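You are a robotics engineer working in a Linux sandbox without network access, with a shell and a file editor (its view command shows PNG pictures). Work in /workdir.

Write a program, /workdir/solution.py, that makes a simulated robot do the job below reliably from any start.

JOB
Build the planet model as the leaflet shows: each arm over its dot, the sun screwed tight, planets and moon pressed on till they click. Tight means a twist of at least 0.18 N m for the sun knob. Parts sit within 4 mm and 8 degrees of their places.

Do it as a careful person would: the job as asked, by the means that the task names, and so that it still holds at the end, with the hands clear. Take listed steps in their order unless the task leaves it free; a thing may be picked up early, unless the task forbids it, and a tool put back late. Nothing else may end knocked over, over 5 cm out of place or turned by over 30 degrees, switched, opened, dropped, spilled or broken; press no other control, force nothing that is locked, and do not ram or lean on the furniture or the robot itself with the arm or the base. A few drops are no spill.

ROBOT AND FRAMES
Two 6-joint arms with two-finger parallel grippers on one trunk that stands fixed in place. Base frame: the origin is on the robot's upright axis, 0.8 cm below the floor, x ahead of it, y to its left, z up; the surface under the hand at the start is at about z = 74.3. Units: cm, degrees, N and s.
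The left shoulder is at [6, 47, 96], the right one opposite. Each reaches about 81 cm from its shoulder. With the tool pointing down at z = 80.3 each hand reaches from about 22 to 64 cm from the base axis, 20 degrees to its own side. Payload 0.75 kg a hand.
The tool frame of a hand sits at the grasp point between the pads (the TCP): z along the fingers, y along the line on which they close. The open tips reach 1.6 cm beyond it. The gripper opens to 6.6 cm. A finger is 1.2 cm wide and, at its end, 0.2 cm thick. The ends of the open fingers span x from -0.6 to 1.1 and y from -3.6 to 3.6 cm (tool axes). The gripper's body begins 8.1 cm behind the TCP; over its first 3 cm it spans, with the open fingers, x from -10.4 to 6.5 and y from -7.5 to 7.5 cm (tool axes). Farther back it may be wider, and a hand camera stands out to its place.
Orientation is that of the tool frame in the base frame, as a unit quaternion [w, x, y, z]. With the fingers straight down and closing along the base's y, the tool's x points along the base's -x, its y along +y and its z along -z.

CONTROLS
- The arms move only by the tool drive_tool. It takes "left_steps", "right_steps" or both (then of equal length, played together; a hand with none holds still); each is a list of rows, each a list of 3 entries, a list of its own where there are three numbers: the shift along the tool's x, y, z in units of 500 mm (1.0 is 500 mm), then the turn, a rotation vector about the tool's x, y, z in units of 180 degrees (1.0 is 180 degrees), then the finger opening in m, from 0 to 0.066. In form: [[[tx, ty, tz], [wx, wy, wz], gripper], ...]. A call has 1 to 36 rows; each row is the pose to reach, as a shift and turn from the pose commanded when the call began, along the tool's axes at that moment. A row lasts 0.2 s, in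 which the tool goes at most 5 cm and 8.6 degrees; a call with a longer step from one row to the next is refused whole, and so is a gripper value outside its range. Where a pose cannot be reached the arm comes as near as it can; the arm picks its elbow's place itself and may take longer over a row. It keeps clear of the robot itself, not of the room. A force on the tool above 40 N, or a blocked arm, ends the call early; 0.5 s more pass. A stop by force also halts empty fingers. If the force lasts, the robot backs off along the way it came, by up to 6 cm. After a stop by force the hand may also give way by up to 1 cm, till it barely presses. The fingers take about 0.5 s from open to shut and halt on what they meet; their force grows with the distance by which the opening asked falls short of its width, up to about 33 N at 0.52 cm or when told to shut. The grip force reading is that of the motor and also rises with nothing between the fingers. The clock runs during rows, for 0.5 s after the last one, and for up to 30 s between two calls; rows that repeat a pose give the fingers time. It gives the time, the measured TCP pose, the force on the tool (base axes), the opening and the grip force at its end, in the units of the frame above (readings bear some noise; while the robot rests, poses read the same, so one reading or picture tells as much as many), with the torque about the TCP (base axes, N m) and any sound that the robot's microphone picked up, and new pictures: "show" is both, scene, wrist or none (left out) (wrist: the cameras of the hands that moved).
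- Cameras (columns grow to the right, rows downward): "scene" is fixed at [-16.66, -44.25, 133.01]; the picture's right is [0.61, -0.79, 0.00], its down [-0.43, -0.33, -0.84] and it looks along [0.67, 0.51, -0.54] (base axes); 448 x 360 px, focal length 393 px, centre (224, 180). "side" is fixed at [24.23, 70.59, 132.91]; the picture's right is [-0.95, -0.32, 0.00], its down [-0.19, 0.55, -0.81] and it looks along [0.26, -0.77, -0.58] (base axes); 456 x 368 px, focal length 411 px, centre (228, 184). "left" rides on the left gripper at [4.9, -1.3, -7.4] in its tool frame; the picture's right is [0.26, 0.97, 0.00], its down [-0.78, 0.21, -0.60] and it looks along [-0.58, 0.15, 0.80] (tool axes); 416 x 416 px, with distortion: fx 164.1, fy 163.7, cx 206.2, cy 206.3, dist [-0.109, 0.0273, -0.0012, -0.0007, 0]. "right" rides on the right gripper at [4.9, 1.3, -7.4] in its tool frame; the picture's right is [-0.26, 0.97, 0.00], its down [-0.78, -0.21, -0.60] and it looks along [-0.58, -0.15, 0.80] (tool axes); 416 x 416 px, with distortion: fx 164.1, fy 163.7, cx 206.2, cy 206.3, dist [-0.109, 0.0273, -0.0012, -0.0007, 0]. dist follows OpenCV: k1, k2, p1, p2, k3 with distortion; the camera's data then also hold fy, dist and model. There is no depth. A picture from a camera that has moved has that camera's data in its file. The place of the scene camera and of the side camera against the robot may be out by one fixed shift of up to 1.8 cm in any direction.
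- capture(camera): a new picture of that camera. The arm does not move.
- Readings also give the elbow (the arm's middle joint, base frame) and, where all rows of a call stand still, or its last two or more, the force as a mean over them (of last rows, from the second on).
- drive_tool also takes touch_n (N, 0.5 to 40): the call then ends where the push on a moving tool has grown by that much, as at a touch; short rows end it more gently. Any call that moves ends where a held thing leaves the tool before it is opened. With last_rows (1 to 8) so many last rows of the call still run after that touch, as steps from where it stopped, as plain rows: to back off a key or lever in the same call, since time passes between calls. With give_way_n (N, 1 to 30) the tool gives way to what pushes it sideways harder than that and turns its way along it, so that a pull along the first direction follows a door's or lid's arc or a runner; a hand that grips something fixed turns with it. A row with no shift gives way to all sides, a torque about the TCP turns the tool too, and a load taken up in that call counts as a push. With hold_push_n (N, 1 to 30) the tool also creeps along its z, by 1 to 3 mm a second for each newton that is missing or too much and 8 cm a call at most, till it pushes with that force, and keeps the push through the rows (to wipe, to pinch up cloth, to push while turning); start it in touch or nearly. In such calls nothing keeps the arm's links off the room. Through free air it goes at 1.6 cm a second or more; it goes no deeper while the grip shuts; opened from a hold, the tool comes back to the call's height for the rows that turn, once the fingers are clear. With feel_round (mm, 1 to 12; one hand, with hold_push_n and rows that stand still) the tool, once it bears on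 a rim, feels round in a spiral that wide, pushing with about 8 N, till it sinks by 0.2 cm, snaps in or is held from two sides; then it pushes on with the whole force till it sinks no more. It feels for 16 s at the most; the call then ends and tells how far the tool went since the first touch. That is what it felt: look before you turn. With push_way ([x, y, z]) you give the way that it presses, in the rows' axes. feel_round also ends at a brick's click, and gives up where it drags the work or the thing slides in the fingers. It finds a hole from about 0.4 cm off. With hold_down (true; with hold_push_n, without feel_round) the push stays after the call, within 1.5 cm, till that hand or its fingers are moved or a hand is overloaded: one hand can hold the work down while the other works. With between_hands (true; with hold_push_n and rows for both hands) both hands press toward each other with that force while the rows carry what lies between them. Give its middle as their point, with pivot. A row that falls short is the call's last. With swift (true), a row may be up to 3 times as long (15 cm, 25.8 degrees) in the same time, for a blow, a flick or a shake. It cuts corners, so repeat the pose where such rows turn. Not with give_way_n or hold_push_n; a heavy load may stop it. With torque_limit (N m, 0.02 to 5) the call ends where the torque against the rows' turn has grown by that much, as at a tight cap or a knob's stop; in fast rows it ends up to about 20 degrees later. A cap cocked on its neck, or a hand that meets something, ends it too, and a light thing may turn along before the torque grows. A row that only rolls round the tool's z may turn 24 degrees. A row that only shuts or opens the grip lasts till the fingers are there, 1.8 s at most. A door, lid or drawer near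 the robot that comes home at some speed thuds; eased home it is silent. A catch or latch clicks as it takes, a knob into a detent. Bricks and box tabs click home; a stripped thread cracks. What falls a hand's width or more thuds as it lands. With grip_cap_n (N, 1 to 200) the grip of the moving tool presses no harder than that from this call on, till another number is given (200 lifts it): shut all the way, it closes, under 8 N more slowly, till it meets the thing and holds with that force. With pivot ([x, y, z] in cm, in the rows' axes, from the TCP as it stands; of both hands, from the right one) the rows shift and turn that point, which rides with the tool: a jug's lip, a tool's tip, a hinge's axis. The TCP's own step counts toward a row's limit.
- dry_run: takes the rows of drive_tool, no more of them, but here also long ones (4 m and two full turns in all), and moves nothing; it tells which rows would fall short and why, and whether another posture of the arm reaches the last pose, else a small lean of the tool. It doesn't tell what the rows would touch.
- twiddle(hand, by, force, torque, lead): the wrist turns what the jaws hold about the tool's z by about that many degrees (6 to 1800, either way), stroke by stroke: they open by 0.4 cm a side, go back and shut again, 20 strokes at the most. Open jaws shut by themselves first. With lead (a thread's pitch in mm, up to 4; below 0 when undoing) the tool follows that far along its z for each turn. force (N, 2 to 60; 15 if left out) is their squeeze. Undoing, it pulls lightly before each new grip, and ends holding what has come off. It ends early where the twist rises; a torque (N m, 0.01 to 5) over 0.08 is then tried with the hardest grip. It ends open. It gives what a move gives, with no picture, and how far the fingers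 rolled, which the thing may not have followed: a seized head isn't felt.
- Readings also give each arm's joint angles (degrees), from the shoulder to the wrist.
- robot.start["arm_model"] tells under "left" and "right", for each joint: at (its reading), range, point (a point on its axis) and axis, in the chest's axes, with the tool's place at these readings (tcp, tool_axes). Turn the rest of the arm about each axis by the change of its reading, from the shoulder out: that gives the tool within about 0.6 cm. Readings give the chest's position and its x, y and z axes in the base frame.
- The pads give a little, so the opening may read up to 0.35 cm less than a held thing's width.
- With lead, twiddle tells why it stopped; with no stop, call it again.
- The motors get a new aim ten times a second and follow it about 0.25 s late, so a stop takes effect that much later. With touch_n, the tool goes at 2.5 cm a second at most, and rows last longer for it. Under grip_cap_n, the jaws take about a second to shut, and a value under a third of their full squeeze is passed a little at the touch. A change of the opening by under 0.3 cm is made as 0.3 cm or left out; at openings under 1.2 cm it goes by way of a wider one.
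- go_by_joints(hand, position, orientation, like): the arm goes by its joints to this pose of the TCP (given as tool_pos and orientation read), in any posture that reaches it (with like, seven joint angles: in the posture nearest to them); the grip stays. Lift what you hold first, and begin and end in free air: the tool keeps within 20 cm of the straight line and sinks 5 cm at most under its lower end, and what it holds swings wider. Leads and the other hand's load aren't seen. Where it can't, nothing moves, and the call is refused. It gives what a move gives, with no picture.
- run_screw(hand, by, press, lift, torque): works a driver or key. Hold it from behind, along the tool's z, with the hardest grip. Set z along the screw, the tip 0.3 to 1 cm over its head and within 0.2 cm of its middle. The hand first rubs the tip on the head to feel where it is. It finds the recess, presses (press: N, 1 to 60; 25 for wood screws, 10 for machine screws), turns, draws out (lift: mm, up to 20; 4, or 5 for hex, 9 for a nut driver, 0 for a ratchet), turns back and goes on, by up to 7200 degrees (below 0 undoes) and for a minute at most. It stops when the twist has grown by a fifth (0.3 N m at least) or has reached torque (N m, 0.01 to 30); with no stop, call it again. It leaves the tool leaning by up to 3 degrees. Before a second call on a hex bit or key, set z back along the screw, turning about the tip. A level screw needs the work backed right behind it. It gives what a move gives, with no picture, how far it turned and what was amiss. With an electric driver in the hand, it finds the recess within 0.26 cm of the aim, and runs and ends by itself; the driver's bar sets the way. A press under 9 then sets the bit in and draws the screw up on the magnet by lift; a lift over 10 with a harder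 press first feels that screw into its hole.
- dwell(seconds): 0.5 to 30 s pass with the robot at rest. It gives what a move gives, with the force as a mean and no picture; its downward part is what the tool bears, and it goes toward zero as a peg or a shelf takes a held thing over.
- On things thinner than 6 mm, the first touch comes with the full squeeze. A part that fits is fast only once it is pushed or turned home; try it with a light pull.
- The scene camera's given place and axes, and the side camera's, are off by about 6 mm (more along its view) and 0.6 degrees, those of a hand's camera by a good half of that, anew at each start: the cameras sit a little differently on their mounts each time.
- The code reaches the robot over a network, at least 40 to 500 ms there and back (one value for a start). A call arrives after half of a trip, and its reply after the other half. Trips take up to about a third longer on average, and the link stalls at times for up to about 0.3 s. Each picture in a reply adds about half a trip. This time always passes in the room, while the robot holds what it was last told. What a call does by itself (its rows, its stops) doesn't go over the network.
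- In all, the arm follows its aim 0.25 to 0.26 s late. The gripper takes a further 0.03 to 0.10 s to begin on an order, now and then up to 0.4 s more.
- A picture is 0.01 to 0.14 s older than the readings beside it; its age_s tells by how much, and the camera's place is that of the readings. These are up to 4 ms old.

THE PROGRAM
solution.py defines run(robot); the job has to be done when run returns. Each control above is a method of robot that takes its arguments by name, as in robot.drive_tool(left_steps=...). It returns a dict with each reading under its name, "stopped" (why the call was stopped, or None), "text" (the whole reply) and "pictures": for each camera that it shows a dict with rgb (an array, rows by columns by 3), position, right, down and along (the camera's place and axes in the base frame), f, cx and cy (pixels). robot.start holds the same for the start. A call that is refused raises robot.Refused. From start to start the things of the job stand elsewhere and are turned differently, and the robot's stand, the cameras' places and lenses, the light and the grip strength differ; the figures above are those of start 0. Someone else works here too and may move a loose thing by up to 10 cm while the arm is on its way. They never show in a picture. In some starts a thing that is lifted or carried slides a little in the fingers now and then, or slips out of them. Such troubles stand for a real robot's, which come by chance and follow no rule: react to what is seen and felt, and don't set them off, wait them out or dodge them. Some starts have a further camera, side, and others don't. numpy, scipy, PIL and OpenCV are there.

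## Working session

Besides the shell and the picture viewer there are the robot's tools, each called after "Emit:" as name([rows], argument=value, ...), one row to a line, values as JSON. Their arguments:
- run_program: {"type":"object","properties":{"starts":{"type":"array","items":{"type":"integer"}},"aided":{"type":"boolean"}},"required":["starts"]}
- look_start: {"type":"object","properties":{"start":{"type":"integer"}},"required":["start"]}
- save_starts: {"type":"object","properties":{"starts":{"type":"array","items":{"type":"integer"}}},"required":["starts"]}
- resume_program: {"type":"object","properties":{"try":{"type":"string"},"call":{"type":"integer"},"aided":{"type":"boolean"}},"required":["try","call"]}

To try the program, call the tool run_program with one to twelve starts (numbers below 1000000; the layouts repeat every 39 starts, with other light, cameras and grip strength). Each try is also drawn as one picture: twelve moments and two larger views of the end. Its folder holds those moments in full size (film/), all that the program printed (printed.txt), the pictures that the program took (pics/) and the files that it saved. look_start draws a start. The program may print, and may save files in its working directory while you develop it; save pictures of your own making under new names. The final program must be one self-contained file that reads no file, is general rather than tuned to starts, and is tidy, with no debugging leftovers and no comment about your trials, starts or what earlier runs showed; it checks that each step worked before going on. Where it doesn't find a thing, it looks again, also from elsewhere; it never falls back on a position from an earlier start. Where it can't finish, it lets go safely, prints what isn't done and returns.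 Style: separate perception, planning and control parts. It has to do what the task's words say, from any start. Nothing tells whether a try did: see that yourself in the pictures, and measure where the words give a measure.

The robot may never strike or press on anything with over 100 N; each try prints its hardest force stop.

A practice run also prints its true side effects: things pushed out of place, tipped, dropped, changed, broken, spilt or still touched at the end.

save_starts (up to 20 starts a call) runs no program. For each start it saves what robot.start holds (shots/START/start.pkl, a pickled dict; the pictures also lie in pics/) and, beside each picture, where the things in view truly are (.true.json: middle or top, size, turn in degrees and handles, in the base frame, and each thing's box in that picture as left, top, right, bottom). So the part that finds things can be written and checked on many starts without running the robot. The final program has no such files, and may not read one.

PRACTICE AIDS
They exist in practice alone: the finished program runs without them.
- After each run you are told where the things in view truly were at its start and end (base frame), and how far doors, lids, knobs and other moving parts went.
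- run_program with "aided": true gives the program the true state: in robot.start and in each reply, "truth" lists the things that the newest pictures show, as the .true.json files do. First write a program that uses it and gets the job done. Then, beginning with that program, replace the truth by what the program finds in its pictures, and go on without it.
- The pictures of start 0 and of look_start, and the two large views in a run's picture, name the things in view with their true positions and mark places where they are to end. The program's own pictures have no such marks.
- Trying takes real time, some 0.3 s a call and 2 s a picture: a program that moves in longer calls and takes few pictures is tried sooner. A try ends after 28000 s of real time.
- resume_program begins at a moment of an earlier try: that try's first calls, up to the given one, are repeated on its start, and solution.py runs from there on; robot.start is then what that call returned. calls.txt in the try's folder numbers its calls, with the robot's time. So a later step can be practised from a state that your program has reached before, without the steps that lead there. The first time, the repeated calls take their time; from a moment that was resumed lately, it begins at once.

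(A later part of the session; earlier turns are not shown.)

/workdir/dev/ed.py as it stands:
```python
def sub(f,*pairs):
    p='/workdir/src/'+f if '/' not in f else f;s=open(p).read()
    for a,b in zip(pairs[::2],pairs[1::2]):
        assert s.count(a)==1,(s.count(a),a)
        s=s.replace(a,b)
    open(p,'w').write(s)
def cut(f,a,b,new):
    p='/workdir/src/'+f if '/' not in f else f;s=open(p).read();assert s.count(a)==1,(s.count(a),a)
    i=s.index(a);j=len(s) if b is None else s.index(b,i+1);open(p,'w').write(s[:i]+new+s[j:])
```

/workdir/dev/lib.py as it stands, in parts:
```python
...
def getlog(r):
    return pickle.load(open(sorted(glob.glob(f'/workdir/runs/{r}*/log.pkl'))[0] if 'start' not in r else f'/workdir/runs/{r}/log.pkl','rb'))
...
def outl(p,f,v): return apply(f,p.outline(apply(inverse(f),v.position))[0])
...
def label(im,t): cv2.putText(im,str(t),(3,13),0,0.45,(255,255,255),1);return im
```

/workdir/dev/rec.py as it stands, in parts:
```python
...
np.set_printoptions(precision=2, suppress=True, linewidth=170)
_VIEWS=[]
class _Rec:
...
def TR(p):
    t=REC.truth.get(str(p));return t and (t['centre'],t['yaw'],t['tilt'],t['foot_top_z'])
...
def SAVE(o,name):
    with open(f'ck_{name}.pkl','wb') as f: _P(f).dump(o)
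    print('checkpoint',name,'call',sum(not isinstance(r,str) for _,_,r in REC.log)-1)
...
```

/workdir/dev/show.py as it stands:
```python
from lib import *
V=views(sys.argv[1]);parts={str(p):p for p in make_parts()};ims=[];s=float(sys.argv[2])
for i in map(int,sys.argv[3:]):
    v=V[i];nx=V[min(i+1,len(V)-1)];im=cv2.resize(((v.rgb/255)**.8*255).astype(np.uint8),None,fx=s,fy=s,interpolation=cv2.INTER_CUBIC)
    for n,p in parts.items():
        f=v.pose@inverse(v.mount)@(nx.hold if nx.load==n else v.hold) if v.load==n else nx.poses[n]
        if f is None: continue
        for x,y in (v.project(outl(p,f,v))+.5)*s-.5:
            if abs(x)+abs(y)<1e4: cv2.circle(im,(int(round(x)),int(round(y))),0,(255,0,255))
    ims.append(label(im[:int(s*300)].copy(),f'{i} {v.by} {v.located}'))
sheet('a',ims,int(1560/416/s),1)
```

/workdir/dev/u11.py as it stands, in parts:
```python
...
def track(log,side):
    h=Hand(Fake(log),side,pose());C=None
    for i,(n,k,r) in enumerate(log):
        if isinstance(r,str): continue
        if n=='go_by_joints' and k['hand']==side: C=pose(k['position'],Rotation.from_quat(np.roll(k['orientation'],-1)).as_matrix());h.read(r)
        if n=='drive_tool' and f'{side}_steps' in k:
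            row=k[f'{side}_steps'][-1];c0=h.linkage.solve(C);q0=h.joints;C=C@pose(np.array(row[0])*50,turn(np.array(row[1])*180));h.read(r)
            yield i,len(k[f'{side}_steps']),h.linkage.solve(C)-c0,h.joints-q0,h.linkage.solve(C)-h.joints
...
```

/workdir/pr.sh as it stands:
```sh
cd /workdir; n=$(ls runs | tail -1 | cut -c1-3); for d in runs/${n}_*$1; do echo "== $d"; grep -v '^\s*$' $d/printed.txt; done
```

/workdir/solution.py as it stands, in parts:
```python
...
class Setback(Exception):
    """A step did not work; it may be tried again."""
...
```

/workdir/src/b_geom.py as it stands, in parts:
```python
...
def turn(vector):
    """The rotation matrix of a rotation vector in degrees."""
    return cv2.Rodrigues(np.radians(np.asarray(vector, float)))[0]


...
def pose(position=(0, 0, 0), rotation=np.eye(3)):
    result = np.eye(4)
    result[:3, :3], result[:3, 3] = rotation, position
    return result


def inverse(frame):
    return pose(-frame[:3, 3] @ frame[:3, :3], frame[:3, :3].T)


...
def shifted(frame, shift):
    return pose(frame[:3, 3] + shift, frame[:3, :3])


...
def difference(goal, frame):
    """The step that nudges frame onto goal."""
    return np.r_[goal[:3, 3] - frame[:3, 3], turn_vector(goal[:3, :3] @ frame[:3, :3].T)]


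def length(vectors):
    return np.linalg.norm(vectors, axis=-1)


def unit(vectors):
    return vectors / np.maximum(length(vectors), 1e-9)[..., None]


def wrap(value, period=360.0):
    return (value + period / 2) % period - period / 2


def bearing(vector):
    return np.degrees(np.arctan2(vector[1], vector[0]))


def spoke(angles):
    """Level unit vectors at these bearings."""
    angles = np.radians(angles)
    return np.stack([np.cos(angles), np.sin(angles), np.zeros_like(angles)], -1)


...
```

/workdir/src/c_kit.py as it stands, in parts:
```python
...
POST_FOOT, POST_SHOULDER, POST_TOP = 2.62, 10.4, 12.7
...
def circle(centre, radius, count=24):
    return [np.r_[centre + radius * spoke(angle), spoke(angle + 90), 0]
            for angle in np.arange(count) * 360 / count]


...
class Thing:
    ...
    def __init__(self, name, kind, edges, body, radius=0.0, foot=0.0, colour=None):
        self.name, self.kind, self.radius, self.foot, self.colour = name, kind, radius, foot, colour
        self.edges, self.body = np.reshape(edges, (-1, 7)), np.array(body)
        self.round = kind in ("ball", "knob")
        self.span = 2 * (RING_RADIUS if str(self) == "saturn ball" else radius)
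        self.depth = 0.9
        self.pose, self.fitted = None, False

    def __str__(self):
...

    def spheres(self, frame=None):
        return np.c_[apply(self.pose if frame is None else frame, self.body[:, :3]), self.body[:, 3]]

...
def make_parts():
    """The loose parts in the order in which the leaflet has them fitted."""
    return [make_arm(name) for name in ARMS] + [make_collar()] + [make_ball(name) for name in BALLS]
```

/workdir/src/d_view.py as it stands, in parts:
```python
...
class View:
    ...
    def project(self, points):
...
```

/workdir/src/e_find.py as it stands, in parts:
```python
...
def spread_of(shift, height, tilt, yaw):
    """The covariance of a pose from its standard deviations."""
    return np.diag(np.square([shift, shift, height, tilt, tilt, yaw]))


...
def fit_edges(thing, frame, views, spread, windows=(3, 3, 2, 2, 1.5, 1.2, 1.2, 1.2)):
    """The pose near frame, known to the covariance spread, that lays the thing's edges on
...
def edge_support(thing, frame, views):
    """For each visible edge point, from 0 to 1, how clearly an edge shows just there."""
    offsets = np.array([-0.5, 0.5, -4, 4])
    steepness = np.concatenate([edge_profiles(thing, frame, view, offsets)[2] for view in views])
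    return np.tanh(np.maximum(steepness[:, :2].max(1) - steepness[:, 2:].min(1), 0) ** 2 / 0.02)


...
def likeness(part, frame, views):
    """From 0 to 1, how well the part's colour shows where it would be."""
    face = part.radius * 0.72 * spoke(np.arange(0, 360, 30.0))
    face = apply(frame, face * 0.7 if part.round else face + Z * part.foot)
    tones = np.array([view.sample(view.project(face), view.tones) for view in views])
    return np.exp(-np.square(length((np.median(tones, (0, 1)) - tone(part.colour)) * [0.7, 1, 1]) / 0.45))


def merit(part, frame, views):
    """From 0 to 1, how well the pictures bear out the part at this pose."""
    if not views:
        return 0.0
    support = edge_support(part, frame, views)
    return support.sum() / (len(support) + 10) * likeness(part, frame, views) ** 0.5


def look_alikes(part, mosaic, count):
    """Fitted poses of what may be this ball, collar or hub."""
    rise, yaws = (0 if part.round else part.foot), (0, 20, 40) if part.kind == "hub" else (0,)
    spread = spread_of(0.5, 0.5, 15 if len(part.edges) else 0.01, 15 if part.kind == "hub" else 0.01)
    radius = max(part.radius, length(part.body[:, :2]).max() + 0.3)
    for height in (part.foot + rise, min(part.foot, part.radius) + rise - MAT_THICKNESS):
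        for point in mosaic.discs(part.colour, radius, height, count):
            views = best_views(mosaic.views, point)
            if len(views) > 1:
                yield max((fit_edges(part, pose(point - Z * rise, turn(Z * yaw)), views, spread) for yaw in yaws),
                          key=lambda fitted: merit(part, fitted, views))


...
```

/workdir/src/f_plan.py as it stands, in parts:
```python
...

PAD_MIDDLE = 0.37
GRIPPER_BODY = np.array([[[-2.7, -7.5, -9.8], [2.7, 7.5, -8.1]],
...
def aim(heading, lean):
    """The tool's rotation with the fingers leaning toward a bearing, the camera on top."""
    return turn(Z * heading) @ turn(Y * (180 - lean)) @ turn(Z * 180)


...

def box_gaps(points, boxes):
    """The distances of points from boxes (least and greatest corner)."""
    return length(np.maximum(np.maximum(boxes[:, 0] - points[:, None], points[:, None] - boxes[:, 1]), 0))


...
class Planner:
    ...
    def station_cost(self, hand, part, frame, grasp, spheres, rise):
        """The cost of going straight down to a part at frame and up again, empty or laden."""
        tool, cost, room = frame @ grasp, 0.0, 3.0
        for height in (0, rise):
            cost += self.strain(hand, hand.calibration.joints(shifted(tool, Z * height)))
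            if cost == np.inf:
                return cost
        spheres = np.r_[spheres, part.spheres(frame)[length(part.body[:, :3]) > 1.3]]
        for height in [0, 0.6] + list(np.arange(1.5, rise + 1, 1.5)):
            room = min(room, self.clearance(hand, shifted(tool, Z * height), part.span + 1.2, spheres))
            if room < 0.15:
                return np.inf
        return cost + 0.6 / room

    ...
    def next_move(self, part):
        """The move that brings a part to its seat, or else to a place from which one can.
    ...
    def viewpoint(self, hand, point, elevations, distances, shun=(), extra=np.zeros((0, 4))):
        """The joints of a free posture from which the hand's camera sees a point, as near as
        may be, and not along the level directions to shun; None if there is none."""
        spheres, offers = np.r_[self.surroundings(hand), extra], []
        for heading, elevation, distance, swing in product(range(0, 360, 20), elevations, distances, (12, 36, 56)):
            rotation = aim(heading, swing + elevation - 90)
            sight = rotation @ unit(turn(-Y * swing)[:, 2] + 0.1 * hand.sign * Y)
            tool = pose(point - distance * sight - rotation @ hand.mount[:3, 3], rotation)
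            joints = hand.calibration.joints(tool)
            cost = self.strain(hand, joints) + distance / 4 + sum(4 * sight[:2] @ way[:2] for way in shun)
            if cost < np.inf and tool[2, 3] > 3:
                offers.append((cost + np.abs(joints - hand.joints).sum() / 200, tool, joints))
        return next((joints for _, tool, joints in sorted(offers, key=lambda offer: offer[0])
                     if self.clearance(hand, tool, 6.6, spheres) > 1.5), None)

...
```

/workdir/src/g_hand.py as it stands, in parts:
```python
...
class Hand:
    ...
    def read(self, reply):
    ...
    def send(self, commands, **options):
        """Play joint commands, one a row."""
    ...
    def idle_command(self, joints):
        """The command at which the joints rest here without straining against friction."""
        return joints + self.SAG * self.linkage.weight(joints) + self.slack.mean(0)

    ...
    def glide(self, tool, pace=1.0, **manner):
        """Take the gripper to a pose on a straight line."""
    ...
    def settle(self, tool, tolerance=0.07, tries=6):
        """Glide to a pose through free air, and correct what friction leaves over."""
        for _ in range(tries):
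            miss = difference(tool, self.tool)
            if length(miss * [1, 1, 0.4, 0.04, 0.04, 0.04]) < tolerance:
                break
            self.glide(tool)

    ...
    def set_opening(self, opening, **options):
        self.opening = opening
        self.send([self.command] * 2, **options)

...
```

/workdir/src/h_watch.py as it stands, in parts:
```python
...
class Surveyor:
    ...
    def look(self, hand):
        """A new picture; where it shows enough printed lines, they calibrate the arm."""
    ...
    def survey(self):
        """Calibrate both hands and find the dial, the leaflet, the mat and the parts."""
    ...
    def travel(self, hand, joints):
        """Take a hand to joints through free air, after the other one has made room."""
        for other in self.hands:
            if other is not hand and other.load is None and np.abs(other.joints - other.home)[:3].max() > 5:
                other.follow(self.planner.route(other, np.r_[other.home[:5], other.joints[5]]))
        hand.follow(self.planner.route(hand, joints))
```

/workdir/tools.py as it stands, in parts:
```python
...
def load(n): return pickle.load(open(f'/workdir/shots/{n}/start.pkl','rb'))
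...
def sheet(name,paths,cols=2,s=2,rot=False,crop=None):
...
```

View /workdir/start0/pics/000_scene.png

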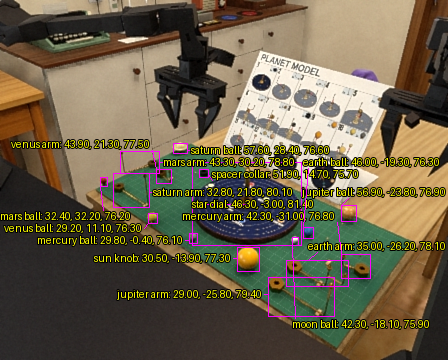

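```bash
cd /workdir && ls runs runs/011* runs/011*/film && sh pr.sh && python3 -c "
import json,glob
f=glob.glob('shots/0/pics/*scene.true.json')[0]
d=json.load(open(f));print(d.keys())
for t in d['things']: print(t)
" | cut -c1-330; cd dev; python3 -c "
from lib import *
L=getlog('011')
print(L[-5][2]['text'])
print([k for k in L[-5][2]])
"
```

```text
runs:
003_start10
004_start0
005_start0
005_start14
006_start0
007_start6
008_start10
008_start14
008_start15
008_start16
008_start18
008_start26
008_start30
008_start35
008_start36
008_start6
009_start10
010_start10
011_start0

runs/011_start0:
calls.txt
ck_jupiter.pkl
ck_saturn.pkl
film
film.png
log.pkl
pics
printed.txt
solution.py
views.pkl

runs/011_start0/film:
00_0s.png
01_15s.png
02_22s.png
03_36s.png
04_52s.png
05_66s.png
06_72s.png
07_96s.png
08_111s.png
09_123s.png
10_131s.png
11_139s.png
== runs/011_start0
([46.3, -3.0, 81.4], -95.0, 0, [75.1, 87.8]) [-1.8  -1.97]
checkpoint saturn call 36
saturn arm left lean 35 rel -150
  fit [-0.18  0.24  0.    0.28 -0.47  0.1 ]
  fit [ 0.01  0.01  0.02  0.79 -0.89 -0.07]
  at [ 0.03  0.08  0.15  0.16  0.23 -0.05] [ 4.4 -3.3 10. ]
  closed 2.52 33.1 [-0.18 -0.09  0.14  0.2   0.45 -0.44]
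  v 18 False hold change [ 0.03 -0.17 -0.11 -1.    0.89 -1.1 ] sup 1.00 z 0.70 tilt [-0.39 -3.31] ([32.7, 21.6, 80.1], -94.0, 1, [75.0, 85.2])
  v 19 False hold change [ 0.03 -0.02 -0.03 -0.37  0.61  0.69] sup 1.00 z 6.57 tilt [-0.41 -3.69] ([32.8, 21.6, 85.9], -94.0, 1, [80.8, 91.0])
  v 20 True hold change [ 0.03  0.   -0.03  0.16  0.18 -0.47] sup 1.00 z 14.83 tilt [-0.23 -0.02] ([46.5, 2.7, 94.6], 86.0, 3, [89.2, 100.0])
  v 21 True hold change [ 0.   -0.   -0.01 -0.03  0.08 -0.05] sup 1.00 z 13.45 tilt [ 0.29 -0.21] ([46.6, 2.2, 93.2], 85.0, 4, [87.8, 98.6])
  down 9.0 [ 0.01 -0.05  8.89  0.21 -0.1  -0.34] F[ 3.2 -2.4  3.1] w2.52 
  v 22 True hold change [ 0.   -0.   -0.01 -0.27 -0.07  0.09] sup 1.00 z 12.16 tilt [ 0.11 -0.21] ([46.7, 2.1, 91.9], 85.0, 4, [86.5, 97.3])
  down 8.3 [-0.07 -0.04  8.2  -0.03  0.09  0.02] F[-1.9  2.9  2.2] w2.52 
  down 7.6 [ 0.   -0.03  7.51 -0.03  0.2  -0.19] F[ 1.7 -2.1  3.5] w2.52 
  v 23 True hold change [ 0.01  0.01 -0.01  0.41  0.15  0.21] sup 1.00 z 10.81 tilt [-0.25 -0.06] ([46.7, 2.1, 90.5], 85.0, 3, [85.2, 95.9])
  down 6.1 [ 0.08 -0.11  6.98 -0.8  -0.62  0.14] F[-2.3  1.8  9.7] w2.52 
  down 4.6 [ 0.11 -0.13  5.34 -0.61 -0.55  0.12] F[-4.   5.9  7.8] w2.52 
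  down 3.1 [ 0.09 -0.16  3.32 -0.46 -0.2   0.15] F[-6.4  6.1  4.3] w2.52 
  down 1.6 [ 0.08 -0.17  1.86 -0.56 -0.15  0.22] F[-1.9  1.5  3.5] w2.52 
  down 0.1 [ 0.14 -0.17  0.64 -0.37 -0.36  0.17] F[-8.5  7.9  6.6] w2.52 
  down -0.3 [ 0.1  -0.15  0.05 -0.37 -0.06  0.18] F[-10.2  12.3   5.1] w2.52 
  v 24 True hold change [ 0.05 -0.01 -0.07  0.06 -0.03 -0.76] sup 0.68 z 3.46 tilt [0.23 0.62] ([46.8, 2.0, 83.0], 85.0, 2, [77.8, 88.3])
  end ([46.8, 2.4, 82.6], 86.0, 2, [77.3, 87.8]) ([46.4, -3.1, 81.4], -94.0, 0, [75.1, 87.8]) [-1.65 -2.19]
checkpoint jupiter call 82
Traceback (most recent call last):
  File "solution.py", line 1363, in run
    try: _run(REC)
         ~~~~^^^^^
  File "solution.py", line 1321, in run
    pick(S,p,m);thread(S,p,m)
    ~~~~^^^^^^^
  File "solution.py", line 1291, in pick
    h,g=m.hand,m.grasp;p.pose=m.source;V=[]
        ^^^^^^
AttributeError: 'NoneType' object has no attribute 'hand'
CRASH
real 183 cpu 17 views 26
dict_keys(['time_s', 'things'])
{'name': 'star dial', 'centre': [46.3, -3.0, 81.4], 'size': [25.6, 25.6, 12.7], 'yaw': -95.0, 'tilt': 0, 'foot_top_z': [75.1, 87.8], 'box': [192, 162, 301, 245]}
{'name': 'saturn arm', 'centre': [32.8, 21.8, 80.1], 'size': [13.4, 3.0, 10.0], 'yaw': -95.0, 'tilt': 1, 'foot_top_z': [75.0, 85.1], 'box': [113, 173, 149, 207]}
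{'name': 'jupiter arm', 'centre': [29.0, -25.8, 79.4], 'size': [11.8, 3.0, 8.7], 'yaw': -95.0, 'tilt': 1, 'foot_top_z': [75.0, 83.8], 'box': [268, 277, 334, 316]}
{'name': 'mars arm', 'centre': [43.3, 30.2, 78.8], 'size': [10.2, 3.0, 7.4], 'yaw': 160.0, 'tilt': 0, 'foot_top_z': [75.1, 82.5], 'box': [120, 151, 159, 173]}
{'name': 'earth arm', 'centre': [35.0, -26.2, 78.1], 'size': [11.6, 3.0, 6.1], 'yaw': -95.0, 'tilt': 1, 'foot_top_z': [74.9, 81.2], 'box': [286, 260, 348, 286]}
{'name': 'venus arm', 'centre': [43.9, 21.3, 77.5], 'size': [7.0, 3.0, 4.8], 'yaw': -110.0, 'tilt': 0, 'foot_top_z': [75.1, 79.9], 'box': [156, 169, 171, 183]}
{'name': 'mercury arm', 'centre': [42.3, -31.0, 76.8], 'size': [5.5, 3.0, 3.4], 'yaw': 100.0, 'tilt': 0, 'foot_top_z': [75.1, 78.6], 'box': [341, 254, 370, 278]}
{'name': 'spacer collar', 'centre': [51.9, 14.7, 75.7], 'size': [2.4, 2.4, 1.2], 'yaw': 177.0, 'tilt': 0, 'foot_top_z': [75.1, 76.3], 'box': [199, 169, 208, 177]}
{'name': 'saturn ball', 'centre': [57.6, 28.4, 76.6], 'size': [4.4, 4.4, 2.9], 'yaw': -136.0, 'tilt': 0, 'foot_top_z': [75.1, 78.0], 'box': [173, 143, 187, 153]}
{'name': 'jupiter ball', 'centre': [56.9, -23.8, 76.9], 'size': [3.2, 3.2, 3.5], 'yaw': -107.0, 'tilt': 0, 'foot_top_z': [75.1, 78.6], 'box': [341, 205, 356, 221]}
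{'name': 'mars ball', 'centre': [32.4, 32.2, 76.2], 'size': [1.8, 1.8, 2.1], 'yaw': -6.0, 'tilt': 0, 'foot_top_z': [75.1, 77.2], 'box': [100, 177, 107, 186]}
{'name': 'earth ball', 'centre': [46.0, -19.3, 76.3], 'size': [2.0, 2.0, 2.4], 'yaw': -1.0, 'tilt': 0, 'foot_top_z': [75.1, 77.5], 'box': [303, 227, 313, 238]}
{'name': 'moon ball', 'centre': [42.3, -18.1, 75.9], 'size': [1.4, 1.4, 1.6], 'yaw': 75.0, 'tilt': 0, 'foot_top_z': [75.1, 76.8], 'box': [292, 237, 298, 245]}
{'name': 'venus ball', 'centre': [29.2, 11.1, 76.3], 'size': [1.9, 1.9, 2.3], 'yaw': -83.0, 'tilt': 0, 'foot_top_z': [75.1, 77.4], 'box': [148, 213, 157, 223]}
{'name': 'mercury ball', 'centre': [29.8, -0.4, 76.1], 'size': [1.6, 1.6, 1.9], 'yaw': -175.0, 'tilt': 0, 'foot_top_z': [75.1, 77.0], 'box': [189, 233, 197, 243]}
{'name': 'sun knob', 'centre': [30.5, -13.9, 77.3], 'size': [4.2, 4.2, 4.3], 'yaw': -95.0, 'tilt': 0, 'foot_top_z': [75.1, 79.4], 'box': [237, 247, 259, 271]}
taken
['stopped', 'text', 'taken', 'truth', 'pictures']
```

```bash
cd /workdir/dev && python3 show.py 011 1.2 16 17 19 21 23 25
```

```text
(no output)
```

View /workdir/tmp/a.png

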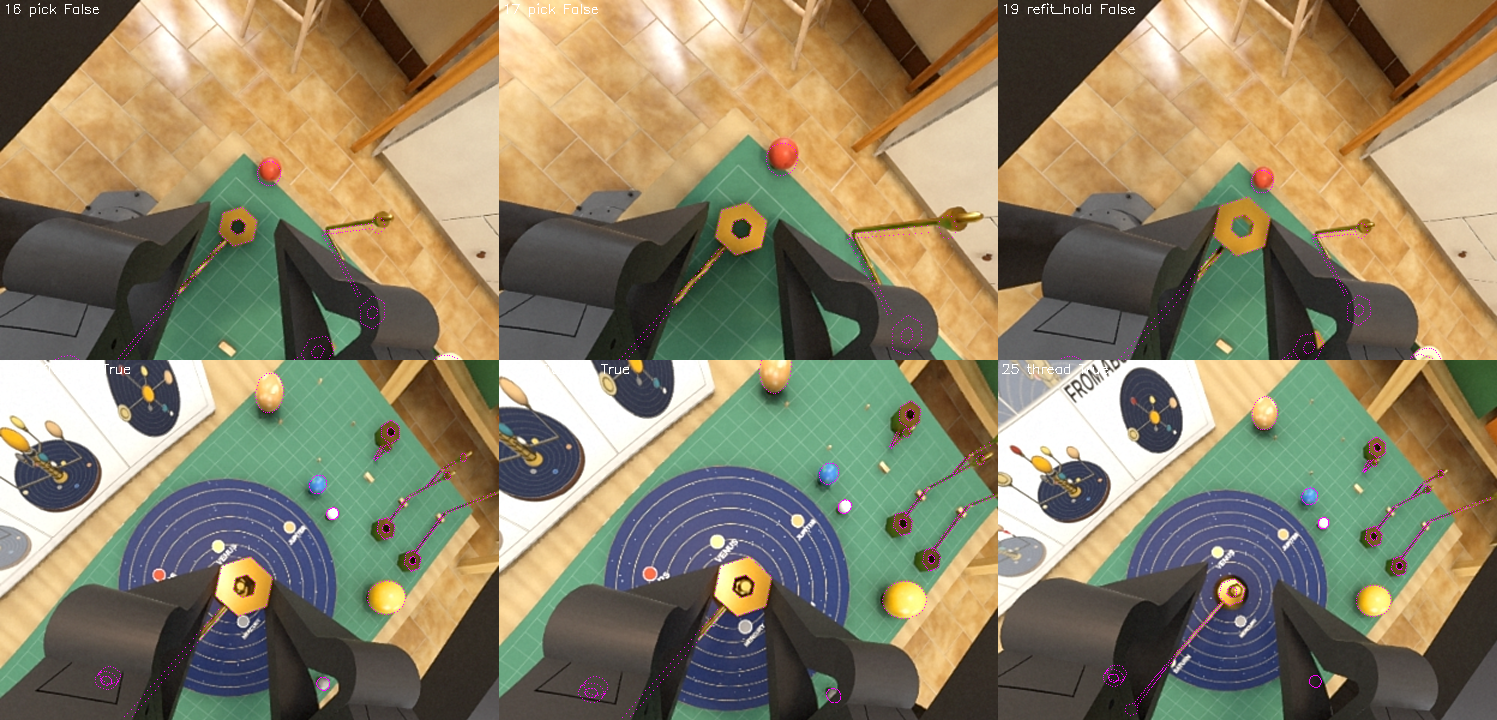

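```bash
cd /workdir && cat > mk.sh <<'E'
cd /workdir
if [ "$1" = final ]; then cat src/*.py | grep -v '#D$' > solution.py; else cat src/*.py $1 dev/rec.py > solution.py; fi
python3 -m py_compile solution.py
E
cat > src/i_build.py <<'E'


# ======================================================================================
# Control: building
# ======================================================================================

class Builder(Surveyor):
    """Carries out the leaflet's steps, one part after the other."""

    def pick(self, part, move):
        """Go down to a part, watching it all the way, grip it and lift it."""
        hand, views, rise = move.hand, [], self.planner.rise(part, move.source)
        part.pose, hand.opening = move.source, part.span + JAW_ROOM
        self.reach(hand, shifted(part.pose @ move.grasp, Z * rise))
        for height in (rise, 3.5, 1.2):
            hand.settle(shifted(part.pose @ move.grasp, Z * height), 0.2)
            views.append(self.look(hand))
            frame = track(part, part.pose, views, spread_of(0.3, 0.03, 1.0 * (part.kind == "arm") + 0.01, 3))
            if frame is None:
                part.lose()
                raise Setback(f"the {part} is not where it was")
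            D('  fit', views[-1].index, views[-1].located, difference(frame, part.pose)) #D
            part.pose = frame
        hand.settle(part.pose @ move.grasp, 0.06)
        D('  at', difference(hand.tool, part.pose @ move.grasp), hand.force) #D
        hand.set_opening(0)
        D('  closed', hand.width, difference(hand.tool, part.pose @ move.grasp)) #D
        hand.load, hand.hold = part, squared(part, inverse(hand.tool) @ part.pose)
        hand.glide(shifted(hand.tool, Z * rise))
        self.check_hold(hand)

    def check_hold(self, hand):
        """See how the part lies in the fingers now."""
        part, view = hand.load, self.look(hand)
        tool = view.pose @ inverse(hand.mount)
        axes = np.kron(np.eye(2), (tool @ hand.hold)[:3, :3])
        frame = track(part, tool @ hand.hold, [view], axes @ spread_of(0.25, 0.05, 0.3, 3) @ axes.T)
        if frame is None or hand.width < 2 * part.radius - 0.5:
            raise Setback(f"the {part} is not in the fingers")
        D('  hold', view.index, view.located, difference(frame, tool @ hand.hold), 'tilt %.1f' % tilt(frame), hand.width, TR(part)) #D
        hand.hold, part.pose = inverse(tool) @ frame, frame

    def release(self, hand, rise):
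        """Open the fingers and take the hand straight up."""
        part = hand.load
        part.pose = hand.tool @ hand.hold
        hand.set_opening(part.span + JAW_ROOM)
        hand.load = None
        hand.glide(shifted(hand.tool, Z * rise))

    def set_down(self, part, move):
        """Put the held part down, so that it can be taken in another way."""
        hand = move.hand
        self.reach(hand, shifted(move.target, 6 * Z) @ inverse(hand.hold))
        for height in (5, 0.6):
            hand.settle(shifted(move.target, Z * height) @ inverse(hand.hold), 0.2)
            self.check_hold(hand)
        hand.glide(shifted(move.target, -0.1 * Z) @ inverse(hand.hold), 0.3, learn=0)
        self.release(hand, 6)
        part.pose[2, 3] = move.target[2, 3]
        self.look(hand) #D
        D('  put', TR(part)) #D

    def thread(self, part, move):
        """Slide the held arm or collar down the post."""
        hand, dial = move.hand, self.scene.dial
        seat, bottom = inverse(dial.pose) @ move.target, move.target[2, 3] - part.foot

        def tool_at(height):
            return shifted(dial.pose @ seat, Z * (height - bottom)) @ inverse(hand.hold)

        self.reach(hand, tool_at(POST_TOP + 2))
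        for height in (POST_TOP + 0.4, POST_TOP + 0.3, POST_TOP - 1.2):
            self.check_hold(hand)
            hand.settle(tool_at(height))
        for height in list(np.arange(POST_SHOULDER - 0.3, bottom + 0.5, -2.0)) + [bottom]:
            for force in (0, 5, 10, 15):
                hand.glide(tool_at(height), 0.4, learn=0, push=-force * Z)
                D('  down %.1f' % (height - bottom), force, difference(hand.tool @ hand.hold, tool_at(height) @ hand.hold), hand.force) #D
                if hand.tool[2, 3] - tool_at(height)[2, 3] < 0.25:
                    break
        hand.glide(tool_at(bottom), 0.4, learn=0, push=-7 * Z)
        D('  home', difference(hand.tool @ hand.hold, dial.pose @ seat), hand.force) #D
        self.release(hand, POST_TOP + 2 - bottom)
        part.pose, part.fitted = dial.pose @ seat, True
        self.look(hand)
        D('  end', TR(part), TR(dial), dial.pose[:2, 3]) #D
E
cat > dev/x_a.py <<'E'

def bring(S,p,last):
    for k in range(4):
        t=_time.process_time();m,fin=S.planner.next_move(p);g=m.grasp
        print(p,m.hand.side,'lean %.0f y-bearing %.0f cost %.1f'%(np.degrees(np.arcsin(g[2,0])),bearing(g[:,1]),m.cost),fin,'%.0fs'%(_time.process_time()-t))
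        S.pick(p,m)
        if fin: return last(p,m)
        S.set_down(p,m)
def run(robot):
    S=Builder(robot);S.survey();sc=S.scene;print(TR(sc.dial),sc.dial.pose[:2,3],[str(p) for p in sc.parts if p.pose is None])
    for p in sc.parts[:7]:
        SAVE(S,p.name);bring(S,p,S.thread)
    SAVE(S,'sun')
E
cd dev && python3 - <<'E'
from ed import *
sub('b_geom.py','def spoke(angles):','''def tilt(frame):
    return np.degrees(np.arccos(np.clip(frame[2, 2], -1, 1)))


def spoke(angles):''','def length(vectors):','''def swing(start, end):
    """The least rotation that takes one direction to another."""
    return turn(unit(np.cross(start, end)) * np.degrees(np.arctan2(length(np.cross(start, end)), start @ end)))


def length(vectors):''')
sub('f_plan.py','for heading, elevation, distance, swing in','for heading, elevation, distance, glance in','aim(heading, swing + elevation - 90)','aim(heading, glance + elevation - 90)','turn(-Y * swing)','turn(-Y * glance)','PAD_MIDDLE = 0.37','PAD_MIDDLE, JAW_ROOM = 0.37, 1.2','part.span + 1.2','part.span + JAW_ROOM',
'def box_gaps(','''def squared(part, hold):
    """The part's pose in the tool's frame once the pads have shut on it."""
    rotation = hold[:3, :3]
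    if not part.round:
        across = bearing(rotation[1])
        if part.kind == "arm" and abs(wrap(across, 60)) < 15:
            across -= wrap(across, 60)
        rotation = swing(rotation @ spoke(across), Y) @ rotation
    return pose(hold[:3, 3] * [1, 0, 1], rotation)


def box_gaps(''')
sub('c_kit.py','''        self.pose, self.fitted = None, False
''','''        self.pose, self.last_place, self.fitted = None, None, False
''','''    def spheres(self''','''    def lose(self):
        if self.pose is not None:
            self.pose, self.last_place, self.fitted = None, self.pose[:3, 3], False

    def spheres(self''')
sub('e_find.py','def look_alikes(','''def track(part, frame, views, spread):
    """The part's pose near frame, or None if the pictures do not show it there."""
    best, most = None, 0.45
    for shift in np.r_[[[0, 0, 0]], 0.6 * spoke(np.arange(0, 360, 60.0))]:
        fitted = fit_edges(part, shifted(frame, shift), views, spread, (5, 4, 3, 3, 2, 2, 1.5, 1.2, 1.2, 1.2))
        worth = merit(part, fitted, views)
        if worth > most:
            best, most = fitted, worth + 0.03
        if most > 0.75:
            break
    return best


def look_alikes(''')
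sub('g_hand.py','''        self.opening = opening
        self.send([self.command] * 2, **options)''','''        """Let the joints rest, then move the fingers."""
        self.send([self.idle_command(self.joints)])
        self.opening = opening
        self.send([self.command] * 2, **options)''')
s=open('../src/h_watch.py').read()+'''
    def reach(self, hand, tool):
        joints = hand.calibration.joints(tool)
        if joints is None:
            raise Setback(f"the place is out of the {hand.side} hand's reach")
        self.travel(hand, joints)
'''
open('../src/h_watch.py','w').write(s)
sub('/workdir/dev/rec.py','_VIEWS=[]','_VIEWS=[];D=print')
E
cd .. && sh mk.sh dev/x_a.py
```

```text
(no output)
```

Emit:
run_program(starts=[0,1,2,3], aided=true)

```text
start 0: the program ran to its end; ended at 188 s after 121 calls; force stops 0; side effects: planets mars arm is still touched; picture: runs/012_start0/film.png
truly, at the start (base frame, cm): star dial middle [46.3, -3.0, 81.4], turned -95.0 degrees; saturn arm middle [32.8, 21.8, 80.1], turned -95.0 degrees; jupiter arm middle [29.0, -25.8, 79.4], turned -95.0 degrees; mars arm middle [43.3, 30.2, 78.8], turned 160.0 degrees; earth arm middle [35.0, -26.2, 78.1], turned -95.0 degrees; venus arm middle [43.9, 21.3, 77.5], turned -110.0 degrees; mercury arm middle [42.3, -31.0, 76.8], turned 100.0 degrees; spacer collar middle [51.9, 14.7, 75.7], turned 177.0 degrees; saturn ball middle [57.6, 28.4, 76.6], turned -136.0 degrees; jupiter ball middle [56.9, -23.8, 76.9], turned -107.0 degrees; mars ball middle [32.4, 32.2, 76.2], turned -6.0 degrees; earth ball middle [46.0, -19.3, 76.3], turned -1.0 degrees; moon ball middle [42.3, -18.1, 75.9], turned 75.0 degrees; venus ball middle [29.2, 11.1,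 76.3], turned -83.0 degrees; mercury ball middle [29.8, -0.4, 76.1], turned -175.0 degrees; sun knob middle [30.5, -13.9, 77.3], turned -95.0 degrees
truly, at the end (base frame, cm): star dial middle [46.1, -2.9, 81.4], turned -95.0 degrees; saturn arm middle [46.6, 2.5, 82.7], turned 85.0 degrees; jupiter arm middle [45.7, -7.6, 83.2], turned -95.0 degrees; mars arm middle [49.5, -1.4, 93.2], turned 26.0 degrees; earth arm middle [35.0, -26.2, 78.1], turned -95.0 degrees; venus arm middle [43.9, 21.3, 77.5], turned -110.0 degrees; mercury arm middle [42.3, -31.0, 76.8], turned 100.0 degrees; spacer collar middle [51.9, 14.7, 75.7], turned 177.0 degrees; saturn ball middle [57.6, 28.5, 76.6], turned -136.0 degrees; jupiter ball middle [56.9, -23.8, 76.9], turned -107.0 degrees; mars ball middle [32.4, 32.2, 76.2], turned -6.0 degrees; earth ball middle [46.0, -19.3, 76.3], turned -1.0 degrees; moon ball middle [42.3, -18.1, 75.9], turned 75.0 degrees; venus ball middle [29.2, 11.1, 76.3], turned -83.0 degrees; mercury ball middle [29.8, -0.4, 76.1], turned -175.0 degrees; sun knob middle [30.5, -13.9, 77.3], turned -95.0 degrees

start 1: the program ran to its end; ended at 68 s after 36 calls; force stops 0; side effects: none; picture: runs/012_start1/film.png
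truly, at the start (base frame, cm): star dial middle [54.4, 8.8, 79.9], turned -91.0 degrees; saturn arm middle [39.6, 32.8, 78.5], turned -91.0 degrees; jupiter arm middle [38.4, -14.9, 77.8], turned -91.0 degrees; mars arm middle [57.0, 36.1, 77.2], turned -95.0 degrees; earth arm middle [37.5, 14.5, 76.2], turned 71.0 degrees; venus arm middle [51.7, 33.7, 75.9], turned -91.0 degrees; mercury arm middle [47.7, -8.9, 75.3], turned -149.0 degrees; spacer collar middle [44.8, 26.0, 74.1], turned -171.0 degrees; saturn ball middle [67.1, 36.2, 75.0], turned -91.0 degrees; jupiter ball middle [54.2, -24.4, 75.3], turned 163.0 degrees; mars ball middle [47.3, 34.4, 74.6], turned -64.0 degrees; earth ball middle [47.5, -24.1, 74.7], turned 38.0 degrees; moon ball middle [59.9, -6.9, 74.4], turned -8.0 degrees; venus ball middle [51.1, 40.1, 74.7], turned 5.0 degrees; mercury ball middle [63.1, -11.6, 74.5], turned -21.0 degrees; sun knob middle [39.3, -3.0, 75.7], turned -91.0 degrees
truly, at the end (base frame, cm): star dial middle [54.4, 8.8, 79.9], turned -91.0 degrees; saturn arm middle [39.6, 32.8, 78.5], turned -91.0 degrees; jupiter arm middle [38.4, -14.9, 77.8], turned -91.0 degrees; mars arm middle [57.0, 36.1, 77.2], turned -95.0 degrees; earth arm middle [37.5, 14.5, 76.2], turned 71.0 degrees; venus arm middle [51.7, 33.7, 75.9], turned -91.0 degrees; mercury arm middle [47.7, -8.9, 75.3], turned -149.0 degrees; spacer collar middle [44.8, 26.0, 74.1], turned -171.0 degrees; saturn ball middle [67.1, 36.2, 75.0], turned -91.0 degrees; jupiter ball middle [54.2, -24.4, 75.3], turned 163.0 degrees; mars ball middle [47.3, 34.4, 74.6], turned -64.0 degrees; earth ball middle [47.5, -24.1, 74.7], turned 38.0 degrees; moon ball middle [59.9, -6.9, 74.4], turned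 -8.0 degrees; venus ball middle [51.1, 40.1, 74.7], turned 5.0 degrees; mercury ball middle [63.1, -11.6, 74.5], turned -21.0 degrees; sun knob middle [39.3, -3.0, 75.7], turned -91.0 degrees

start 2: the program ran to its end; ended at 164 s after 72 calls; force stops 0; side effects: planets saturn arm is still touched; picture: runs/012_start2/film.png
truly, at the start (base frame, cm): star dial middle [51.5, -4.8, 81.5], turned -87.0 degrees; saturn arm middle [35.0, 18.0, 80.2], turned -87.0 degrees; jupiter arm middle [36.5, -28.3, 79.3], turned -81.0 degrees; mars arm middle [40.9, 19.4, 78.9], turned -87.0 degrees; earth arm middle [43.2, -29.3, 78.2], turned -87.0 degrees; venus arm middle [46.9, 19.8, 77.6], turned -87.0 degrees; mercury arm middle [49.1, -27.5, 76.9], turned -87.0 degrees; spacer collar middle [34.9, 6.9, 75.8], turned 86.0 degrees; saturn ball middle [61.6, 25.6, 76.7], turned -96.0 degrees; jupiter ball middle [60.1, -30.5, 77.0], turned 5.0 degrees; mars ball middle [58.8, 14.8, 76.3], turned -132.0 degrees; earth ball middle [52.4, -33.4, 76.4], turned -165.0 degrees; moon ball middle [50.5, -39.9, 75.2], turned 31.0 degrees; venus ball middle [34.3, -8.6, 76.4], turned 31.0 degrees; mercury ball middle [52.0, -21.4, 76.2], turned -88.0 degrees; sun knob middle [33.5, -14.2, 77.4], turned -120.0 degrees
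truly, at the end (base frame, cm): star dial middle [51.5, -4.8, 81.5], turned -87.0 degrees; saturn arm middle [42.4, 10.9, 85.8], turned -156.0 degrees; jupiter arm middle [36.5, -28.3, 79.3], turned -81.0 degrees; mars arm middle [41.0, 19.4, 78.9], turned -87.0 degrees; earth arm middle [43.2, -29.3, 78.2], turned -87.0 degrees; venus arm middle [46.9, 19.8, 77.6], turned -87.0 degrees; mercury arm middle [49.1, -27.5, 76.9], turned -87.0 degrees; spacer collar middle [34.9, 6.9, 75.8], turned 86.0 degrees; saturn ball middle [61.6, 25.6, 76.7], turned -96.0 degrees; jupiter ball middle [60.1, -30.5, 77.0], turned 5.0 degrees; mars ball middle [58.8, 14.8, 76.3], turned -132.0 degrees; earth ball middle [52.4, -33.4, 76.4], turned -165.0 degrees; moon ball middle [50.5, -39.9, 75.2], turned 31.0 degrees; venus ball middle [34.4, -8.6, 76.4], turned 31.0 degrees; mercury ball middle [52.0, -21.4, 76.2], turned -88.0 degrees; sun knob middle [33.5, -14.2, 77.4], turned -120.0 degrees

start 3: the program ran to its end; ended at 105 s after 47 calls; force stops 0; side effects: planets saturn arm is still touched; picture: runs/012_start3/film.png
truly, at the start (base frame, cm): star dial middle [54.3, 0.3, 80.4], turned -84.0 degrees; saturn arm middle [44.8, 32.3, 78.9], turned -175.0 degrees; jupiter arm middle [41.6, -25.3, 78.4], turned -84.0 degrees; mars arm middle [42.2, 23.9, 77.8], turned -84.0 degrees; earth arm middle [47.6, -24.6, 77.1], turned -84.0 degrees; venus arm middle [59.9, 22.6, 76.5], turned 98.0 degrees; mercury arm middle [57.2, -22.5, 75.8], turned -145.0 degrees; spacer collar middle [61.7, 35.2, 74.7], turned -155.0 degrees; saturn ball middle [56.3, 29.5, 75.6], turned 98.0 degrees; jupiter ball middle [69.0, -15.8, 75.9], turned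 161.0 degrees; mars ball middle [47.9, 18.0, 75.2], turned 126.0 degrees; earth ball middle [56.6, -16.1, 75.3], turned 145.0 degrees; moon ball middle [38.0, -26.1, 74.9], turned 148.0 degrees; venus ball middle [36.2, 18.6, 75.3], turned 105.0 degrees; mercury ball middle [63.1, -19.2, 75.1], turned 50.0 degrees; sun knob middle [38.5, -10.4, 76.3], turned -27.0 degrees
truly, at the end (base frame, cm): star dial middle [54.3, 0.3, 80.4], turned -84.0 degrees; saturn arm middle [44.8, 32.3, 84.8], turned -174.0 degrees; jupiter arm middle [41.6, -25.4, 78.4], turned -84.0 degrees; mars arm middle [42.2, 23.8, 77.8], turned -84.0 degrees; earth arm middle [47.6, -24.7, 77.1], turned -84.0 degrees; venus arm middle [59.9, 22.5, 76.5], turned 97.0 degrees; mercury arm middle [57.2, -22.6, 75.8], turned -145.0 degrees; spacer collar middle [61.7, 35.1, 74.7], turned -155.0 degrees; saturn ball middle [56.3, 29.5, 75.6], turned 98.0 degrees; jupiter ball middle [69.0, -15.9, 75.9], turned 161.0 degrees; mars ball middle [47.9, 18.0, 75.2], turned 126.0 degrees; earth ball middle [56.6, -16.2, 75.3], turned 145.0 degrees; moon ball middle [38.0, -26.2, 74.9], turned 147.0 degrees; venus ball middle [36.2, 18.5, 75.3], turned 105.0 degrees; mercury ball middle [63.1, -19.3, 75.1], turned 50.0 degrees; sun knob middle [38.5, -10.4, 76.3], turned -27.0 degrees
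```

```bash
cd /workdir && cat > pr.sh <<'E'
cd /workdir; n=$(ls runs | tail -1 | cut -c1-3); for d in runs/${n}_*$1; do echo "== $d"; grep -v '^\s*$' $d/printed.txt | grep -v '^    \|Traceback\|, in run$'; done
E
sh pr.sh
```

```text
== runs/012_start0
([46.3, -3.0, 81.4], -95.0, 0, [75.1, 87.8]) [-1.8  -1.98] []
checkpoint saturn call 36
saturn arm left lean 30 y-bearing 120 cost 2.8 True 0s
  fit 16 False [-0.13  0.13  0.01 -0.02 -0.02  0.3 ]
  fit 17 False [-0.02  0.    0.01  0.08 -0.09 -0.34]
  fit 18 False [-0.01  0.01  0.03  0.19 -0.27  0.02]
  at [ 0.02  0.02  0.05  0.23 -0.05 -0.11] [-1.7  2.2  6.1]
  closed 2.52 [0.01 0.03 0.05 0.18 0.01 0.05]
  hold 19 False [-0.04  0.02 -0.    0.03  0.04 -1.8 ] tilt 1.3 2.52 ([32.8, 21.7, 85.8], -94.0, 0, [80.8, 90.9])
  hold 20 True [-0.01 -0.02  0.   -0.    0.    1.16] tilt 0.1 2.52 ([46.5, 2.5, 94.7], 87.0, 1, [89.6, 99.8])
  hold 21 True [-0.01  0.01  0.01 -0.    0.    0.56] tilt 0.0 2.52 ([46.6, 2.4, 93.2], 86.0, 1, [88.1, 98.3])
  hold 22 True [ 0.   -0.    0.   -0.    0.    0.05] tilt 0.1 2.52 ([46.6, 2.4, 93.2], 86.0, 1, [88.1, 98.3])
  down 7.5 0 [ 0.   -0.04  0.17  0.17  0.05  0.01] [ 1.6 -2.3  2.6]
  down 5.5 0 [ 0.01 -0.03  0.05  0.04  0.19  0.14] [ 1.  -0.6  3.5]
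  down 3.5 0 [-0.   -0.03  0.1   0.1   0.08  0.1 ] [ 1.5 -2.4  2.9]
  down 1.5 0 [-0.02 -0.03  0.27 -0.37 -0.21  0.17] [ 1.7 -1.1  3.5]
  down 1.5 5 [-0.34  0.24 -0.67  0.57  0.77 -0.17] [-0.1  0.7  3.8]
  down 0.0 0 [-0.18  0.1  -0.03  0.43  0.46 -0.1 ] [-8.3  8.8  2.8]
  home [-0.1   0.06 -0.05  0.24  0.35  0.14] [ 0.1  0.6 10.5]
  end ([46.6, 2.7, 82.6], 85.0, 2, [77.3, 87.8]) ([46.2, -2.8, 81.4], -95.0, 0, [75.1, 87.8]) [-1.91 -1.89]
checkpoint jupiter call 71
jupiter arm right lean 22 y-bearing 120 cost 2.4 True 0s
  fit 24 True [ 0.    0.01  0.01 -0.74  0.25 -0.13]
  fit 25 True [-0.    0.    0.01 -0.32 -0.08  0.03]
  fit 26 True [ 0.    0.    0.02 -0.02 -0.08  0.01]
  at [-0.05 -0.   -0.05  0.03 -0.    0.15] [-1.2 -1.   2.8]
  closed 2.52 [-0.07 -0.   -0.08  0.03 -0.    0.25]
  hold 27 True [-0.02 -0.04 -0.    0.01  0.   -0.1 ] tilt 0.5 2.52 ([28.8, -25.9, 85.3], -94.0, 1, [80.9, 89.8])
  hold 28 True [-0.02 -0.02 -0.02  0.03 -0.    0.22] tilt 0.4 2.52 ([45.7, -7.6, 94.4], -94.0, 1, [90.0, 98.9])
  hold 29 True [ 0.01  0.01 -0.03  0.02  0.   -0.91] tilt 0.4 2.52 ([45.7, -7.5, 92.2], -95.0, 1, [87.8, 96.6])
  hold 30 True [ 0.   -0.01 -0.01  0.02  0.01  0.46] tilt 0.3 2.52 ([45.8, -7.5, 92.4], -94.0, 0, [88.1, 96.8])
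  down 6.2 0 [ 0.05  0.01  0.6   0.38 -0.2   0.19] [2.8 1.7 6.1]
  down 6.2 5 [-0.05 -0.09 -0.73 -0.34  0.04  0.05] [-6.5 -6.1  2.2]
  down 4.2 0 [-0.01 -0.02  0.14 -0.23  0.02  0.01] [-6.1 -3.6  2.3]
  down 2.2 0 [-0.01 -0.02  0.06 -0.13  0.08 -0.33] [-6.2 -4.8  1.8]
  down 0.0 0 [-0.06 -0.04  0.09 -0.04  0.19 -0.32] [-10.2  -8.    1.7]
  home [-0.05 -0.03 -0.12 -0.05  0.17 -0.28] [-6.9 -5.5 11.1]
  end ([45.7, -7.6, 83.2], -95.0, 2, [78.7, 87.8]) ([46.1, -2.9, 81.4], -95.0, 0, [75.1, 87.8]) [-1.96 -1.93]
checkpoint mars call 106
mars arm left lean 30 y-bearing -120 cost 3.2 True 0s
  fit 32 True [-0.01  0.01  0.02  0.89  0.32 -0.23]
  fit 33 True [ 0.01 -0.    0.01  0.15 -0.12 -0.1 ]
  fit 34 True [ 0.   -0.01  0.01 -0.   -0.2  -0.06]
  at [ 0.03 -0.04  0.05 -0.11 -0.07  0.04] [0.4 0.7 1.9]
  closed 2.52 [ 0.06 -0.06  0.03 -0.19 -0.19  0.01]
  hold 35 True [-0.   -0.   -0.02  0.04 -0.03 -0.06] tilt 0.2 2.52 ([43.4, 30.1, 84.7], 161.0, 0, [81.0, 88.4])
  File "solution.py", line 1489, in bring
  File "solution.py", line 1469, in thread
  File "solution.py", line 1434, in check_hold
<run_path>.Setback: the mars arm is not in the fingers
CRASH
real 242 cpu 21 views 37
== runs/012_start1
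([54.4, 8.8, 79.9], -91.0, 0, [73.5, 86.2]) [ 4.21 10.02] []
checkpoint saturn call 36
  File "solution.py", line 1486, in bring
  File "solution.py", line 1122, in next_move
<run_path>.Blocked: no hand can get at the saturn arm
CRASH
real 75 cpu 17 views 16
== runs/012_start2
([51.5, -4.8, 81.5], -87.0, 0, [75.2, 87.9]) [ 0.2  -5.98] []
checkpoint saturn call 36
saturn arm left lean 12 y-bearing -30 cost 13.6 False 1s
  fit 16 True [ 0.05 -0.02  0.   -0.45 -3.6  -0.27]
  fit 17 True [ 0.   -0.    0.01 -0.02 -0.4   0.06]
  fit 18 True [-0.   -0.    0.02  0.16 -0.07  0.01]
  at [ 0.04  0.02 -0.02  0.01  0.09 -0.02] [-5.5  7.3  6.5]
  closed 2.92 [ 0.1   0.05 -0.03  0.18 -0.07 -0.08]
  hold 19 True [ 0.07 -0.02 -0.02  0.11 -0.01  1.24] tilt 0.8 2.92 ([35.2, 18.1, 86.1], -85.0, 1, [81.0, 91.2])
  hold 20 True [ 0.   -0.01 -0.02  0.06 -0.13 -0.05] tilt 0.8 2.92 ([43.0, 11.1, 85.3], -157.0, 1, [80.2, 90.4])
  hold 21 True [-0.    0.01  0.01  0.06  0.    0.03] tilt 0.1 2.92 ([42.7, 11.1, 80.9], -156.0, 1, [75.9, 86.0])
  put ([42.5, 10.9, 80.0], -156.0, 3, [74.6, 85.3])
saturn arm left lean 35 y-bearing 120 cost 4.1 True 0s
  fit 23 True [-0.11 -0.03  0.01  0.03 -0.15 -0.27]
  fit 24 True [-0.   -0.01  0.03 -0.05 -0.41 -0.25]
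  fit 25 True [-0.   -0.    0.05 -0.13 -0.7  -0.1 ]
  at [-0.05  0.02 -0.04  0.02  0.11  0.11] [-8.   9.7  3.3]
  closed 2.53 [-0.04  0.01 -0.04  0.01  0.1   0.13]
  File "solution.py", line 1488, in bring
  File "solution.py", line 1425, in pick
  File "solution.py", line 1434, in check_hold
<run_path>.Setback: the saturn arm is not in the fingers
CRASH
real 179 cpu 19 views 27
== runs/012_start3
([54.3, 0.3, 80.4], -84.0, 0, [74.1, 86.8]) [ 2.18 -1.96] []
checkpoint saturn call 36
saturn arm left lean 35 y-bearing 120 cost 3.5 True 0s
  fit 16 False [-0.11  0.11  0.01 -0.11 -0.13  0.14]
  fit 17 False [-0.   -0.01  0.03 -0.25 -0.33 -0.1 ]
  fit 18 False [-0.    0.01  0.05 -0.44 -0.61 -0.02]
  at [ 0.01  0.   -0.07 -0.02 -0.    0.16] [-1.   0.3  3. ]
  closed 2.53 [ 0.19  0.41 -0.06  0.03  0.06  0.65]
  File "solution.py", line 1488, in bring
  File "solution.py", line 1425, in pick
  File "solution.py", line 1434, in check_hold
<run_path>.Setback: the saturn arm is not in the fingers
CRASH
real 106 cpu 18 views 20
```

```bash
cd /workdir/dev && cat > show.py <<'E'
from lib import *
parts={str(p):p for p in make_parts()};ims=[];s=float(sys.argv[1])
for a in sys.argv[2:]:
    if '_' in a: V=views(a.replace('_','_start'));continue
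    i=int(a)%len(V)
    v=V[i];nx=V[min(i+1,len(V)-1)];im=cv2.resize(((v.rgb/255)**.8*255).astype(np.uint8),None,fx=s,fy=s,interpolation=cv2.INTER_CUBIC)
    for n,p in parts.items():
        f=v.pose@inverse(v.mount)@(nx.hold if nx.load==n else v.hold) if v.load==n else nx.poses[n]
        if f is None: continue
        if v.load==n: print(i,n,'support %.2f likeness %.2f'%(edge_support(p,f,[v]).mean(),likeness(p,f,[v])),len(edge_support(p,f,[v])))
        for x,y in (v.project(outl(p,f,v))+.5)*s-.5:
            if abs(x)+abs(y)<1e4: cv2.circle(im,(int(round(x)),int(round(y))),0,(255,0,255))
    ims.append(label(im[:int(s*300)].copy(),f'{i} {v.by} {v.located}'))
sheet('a',ims,min(len(ims),int(1560/416/s)),1)
E
python3 show.py 1.2 012_0 16 -1 012_2 16 -1 012_3 16 -1
```

```text
36 mars arm support 0.98 likeness 0.09 105
26 saturn arm support 1.00 likeness 0.03 45
19 saturn arm support 0.57 likeness 0.04 44
```

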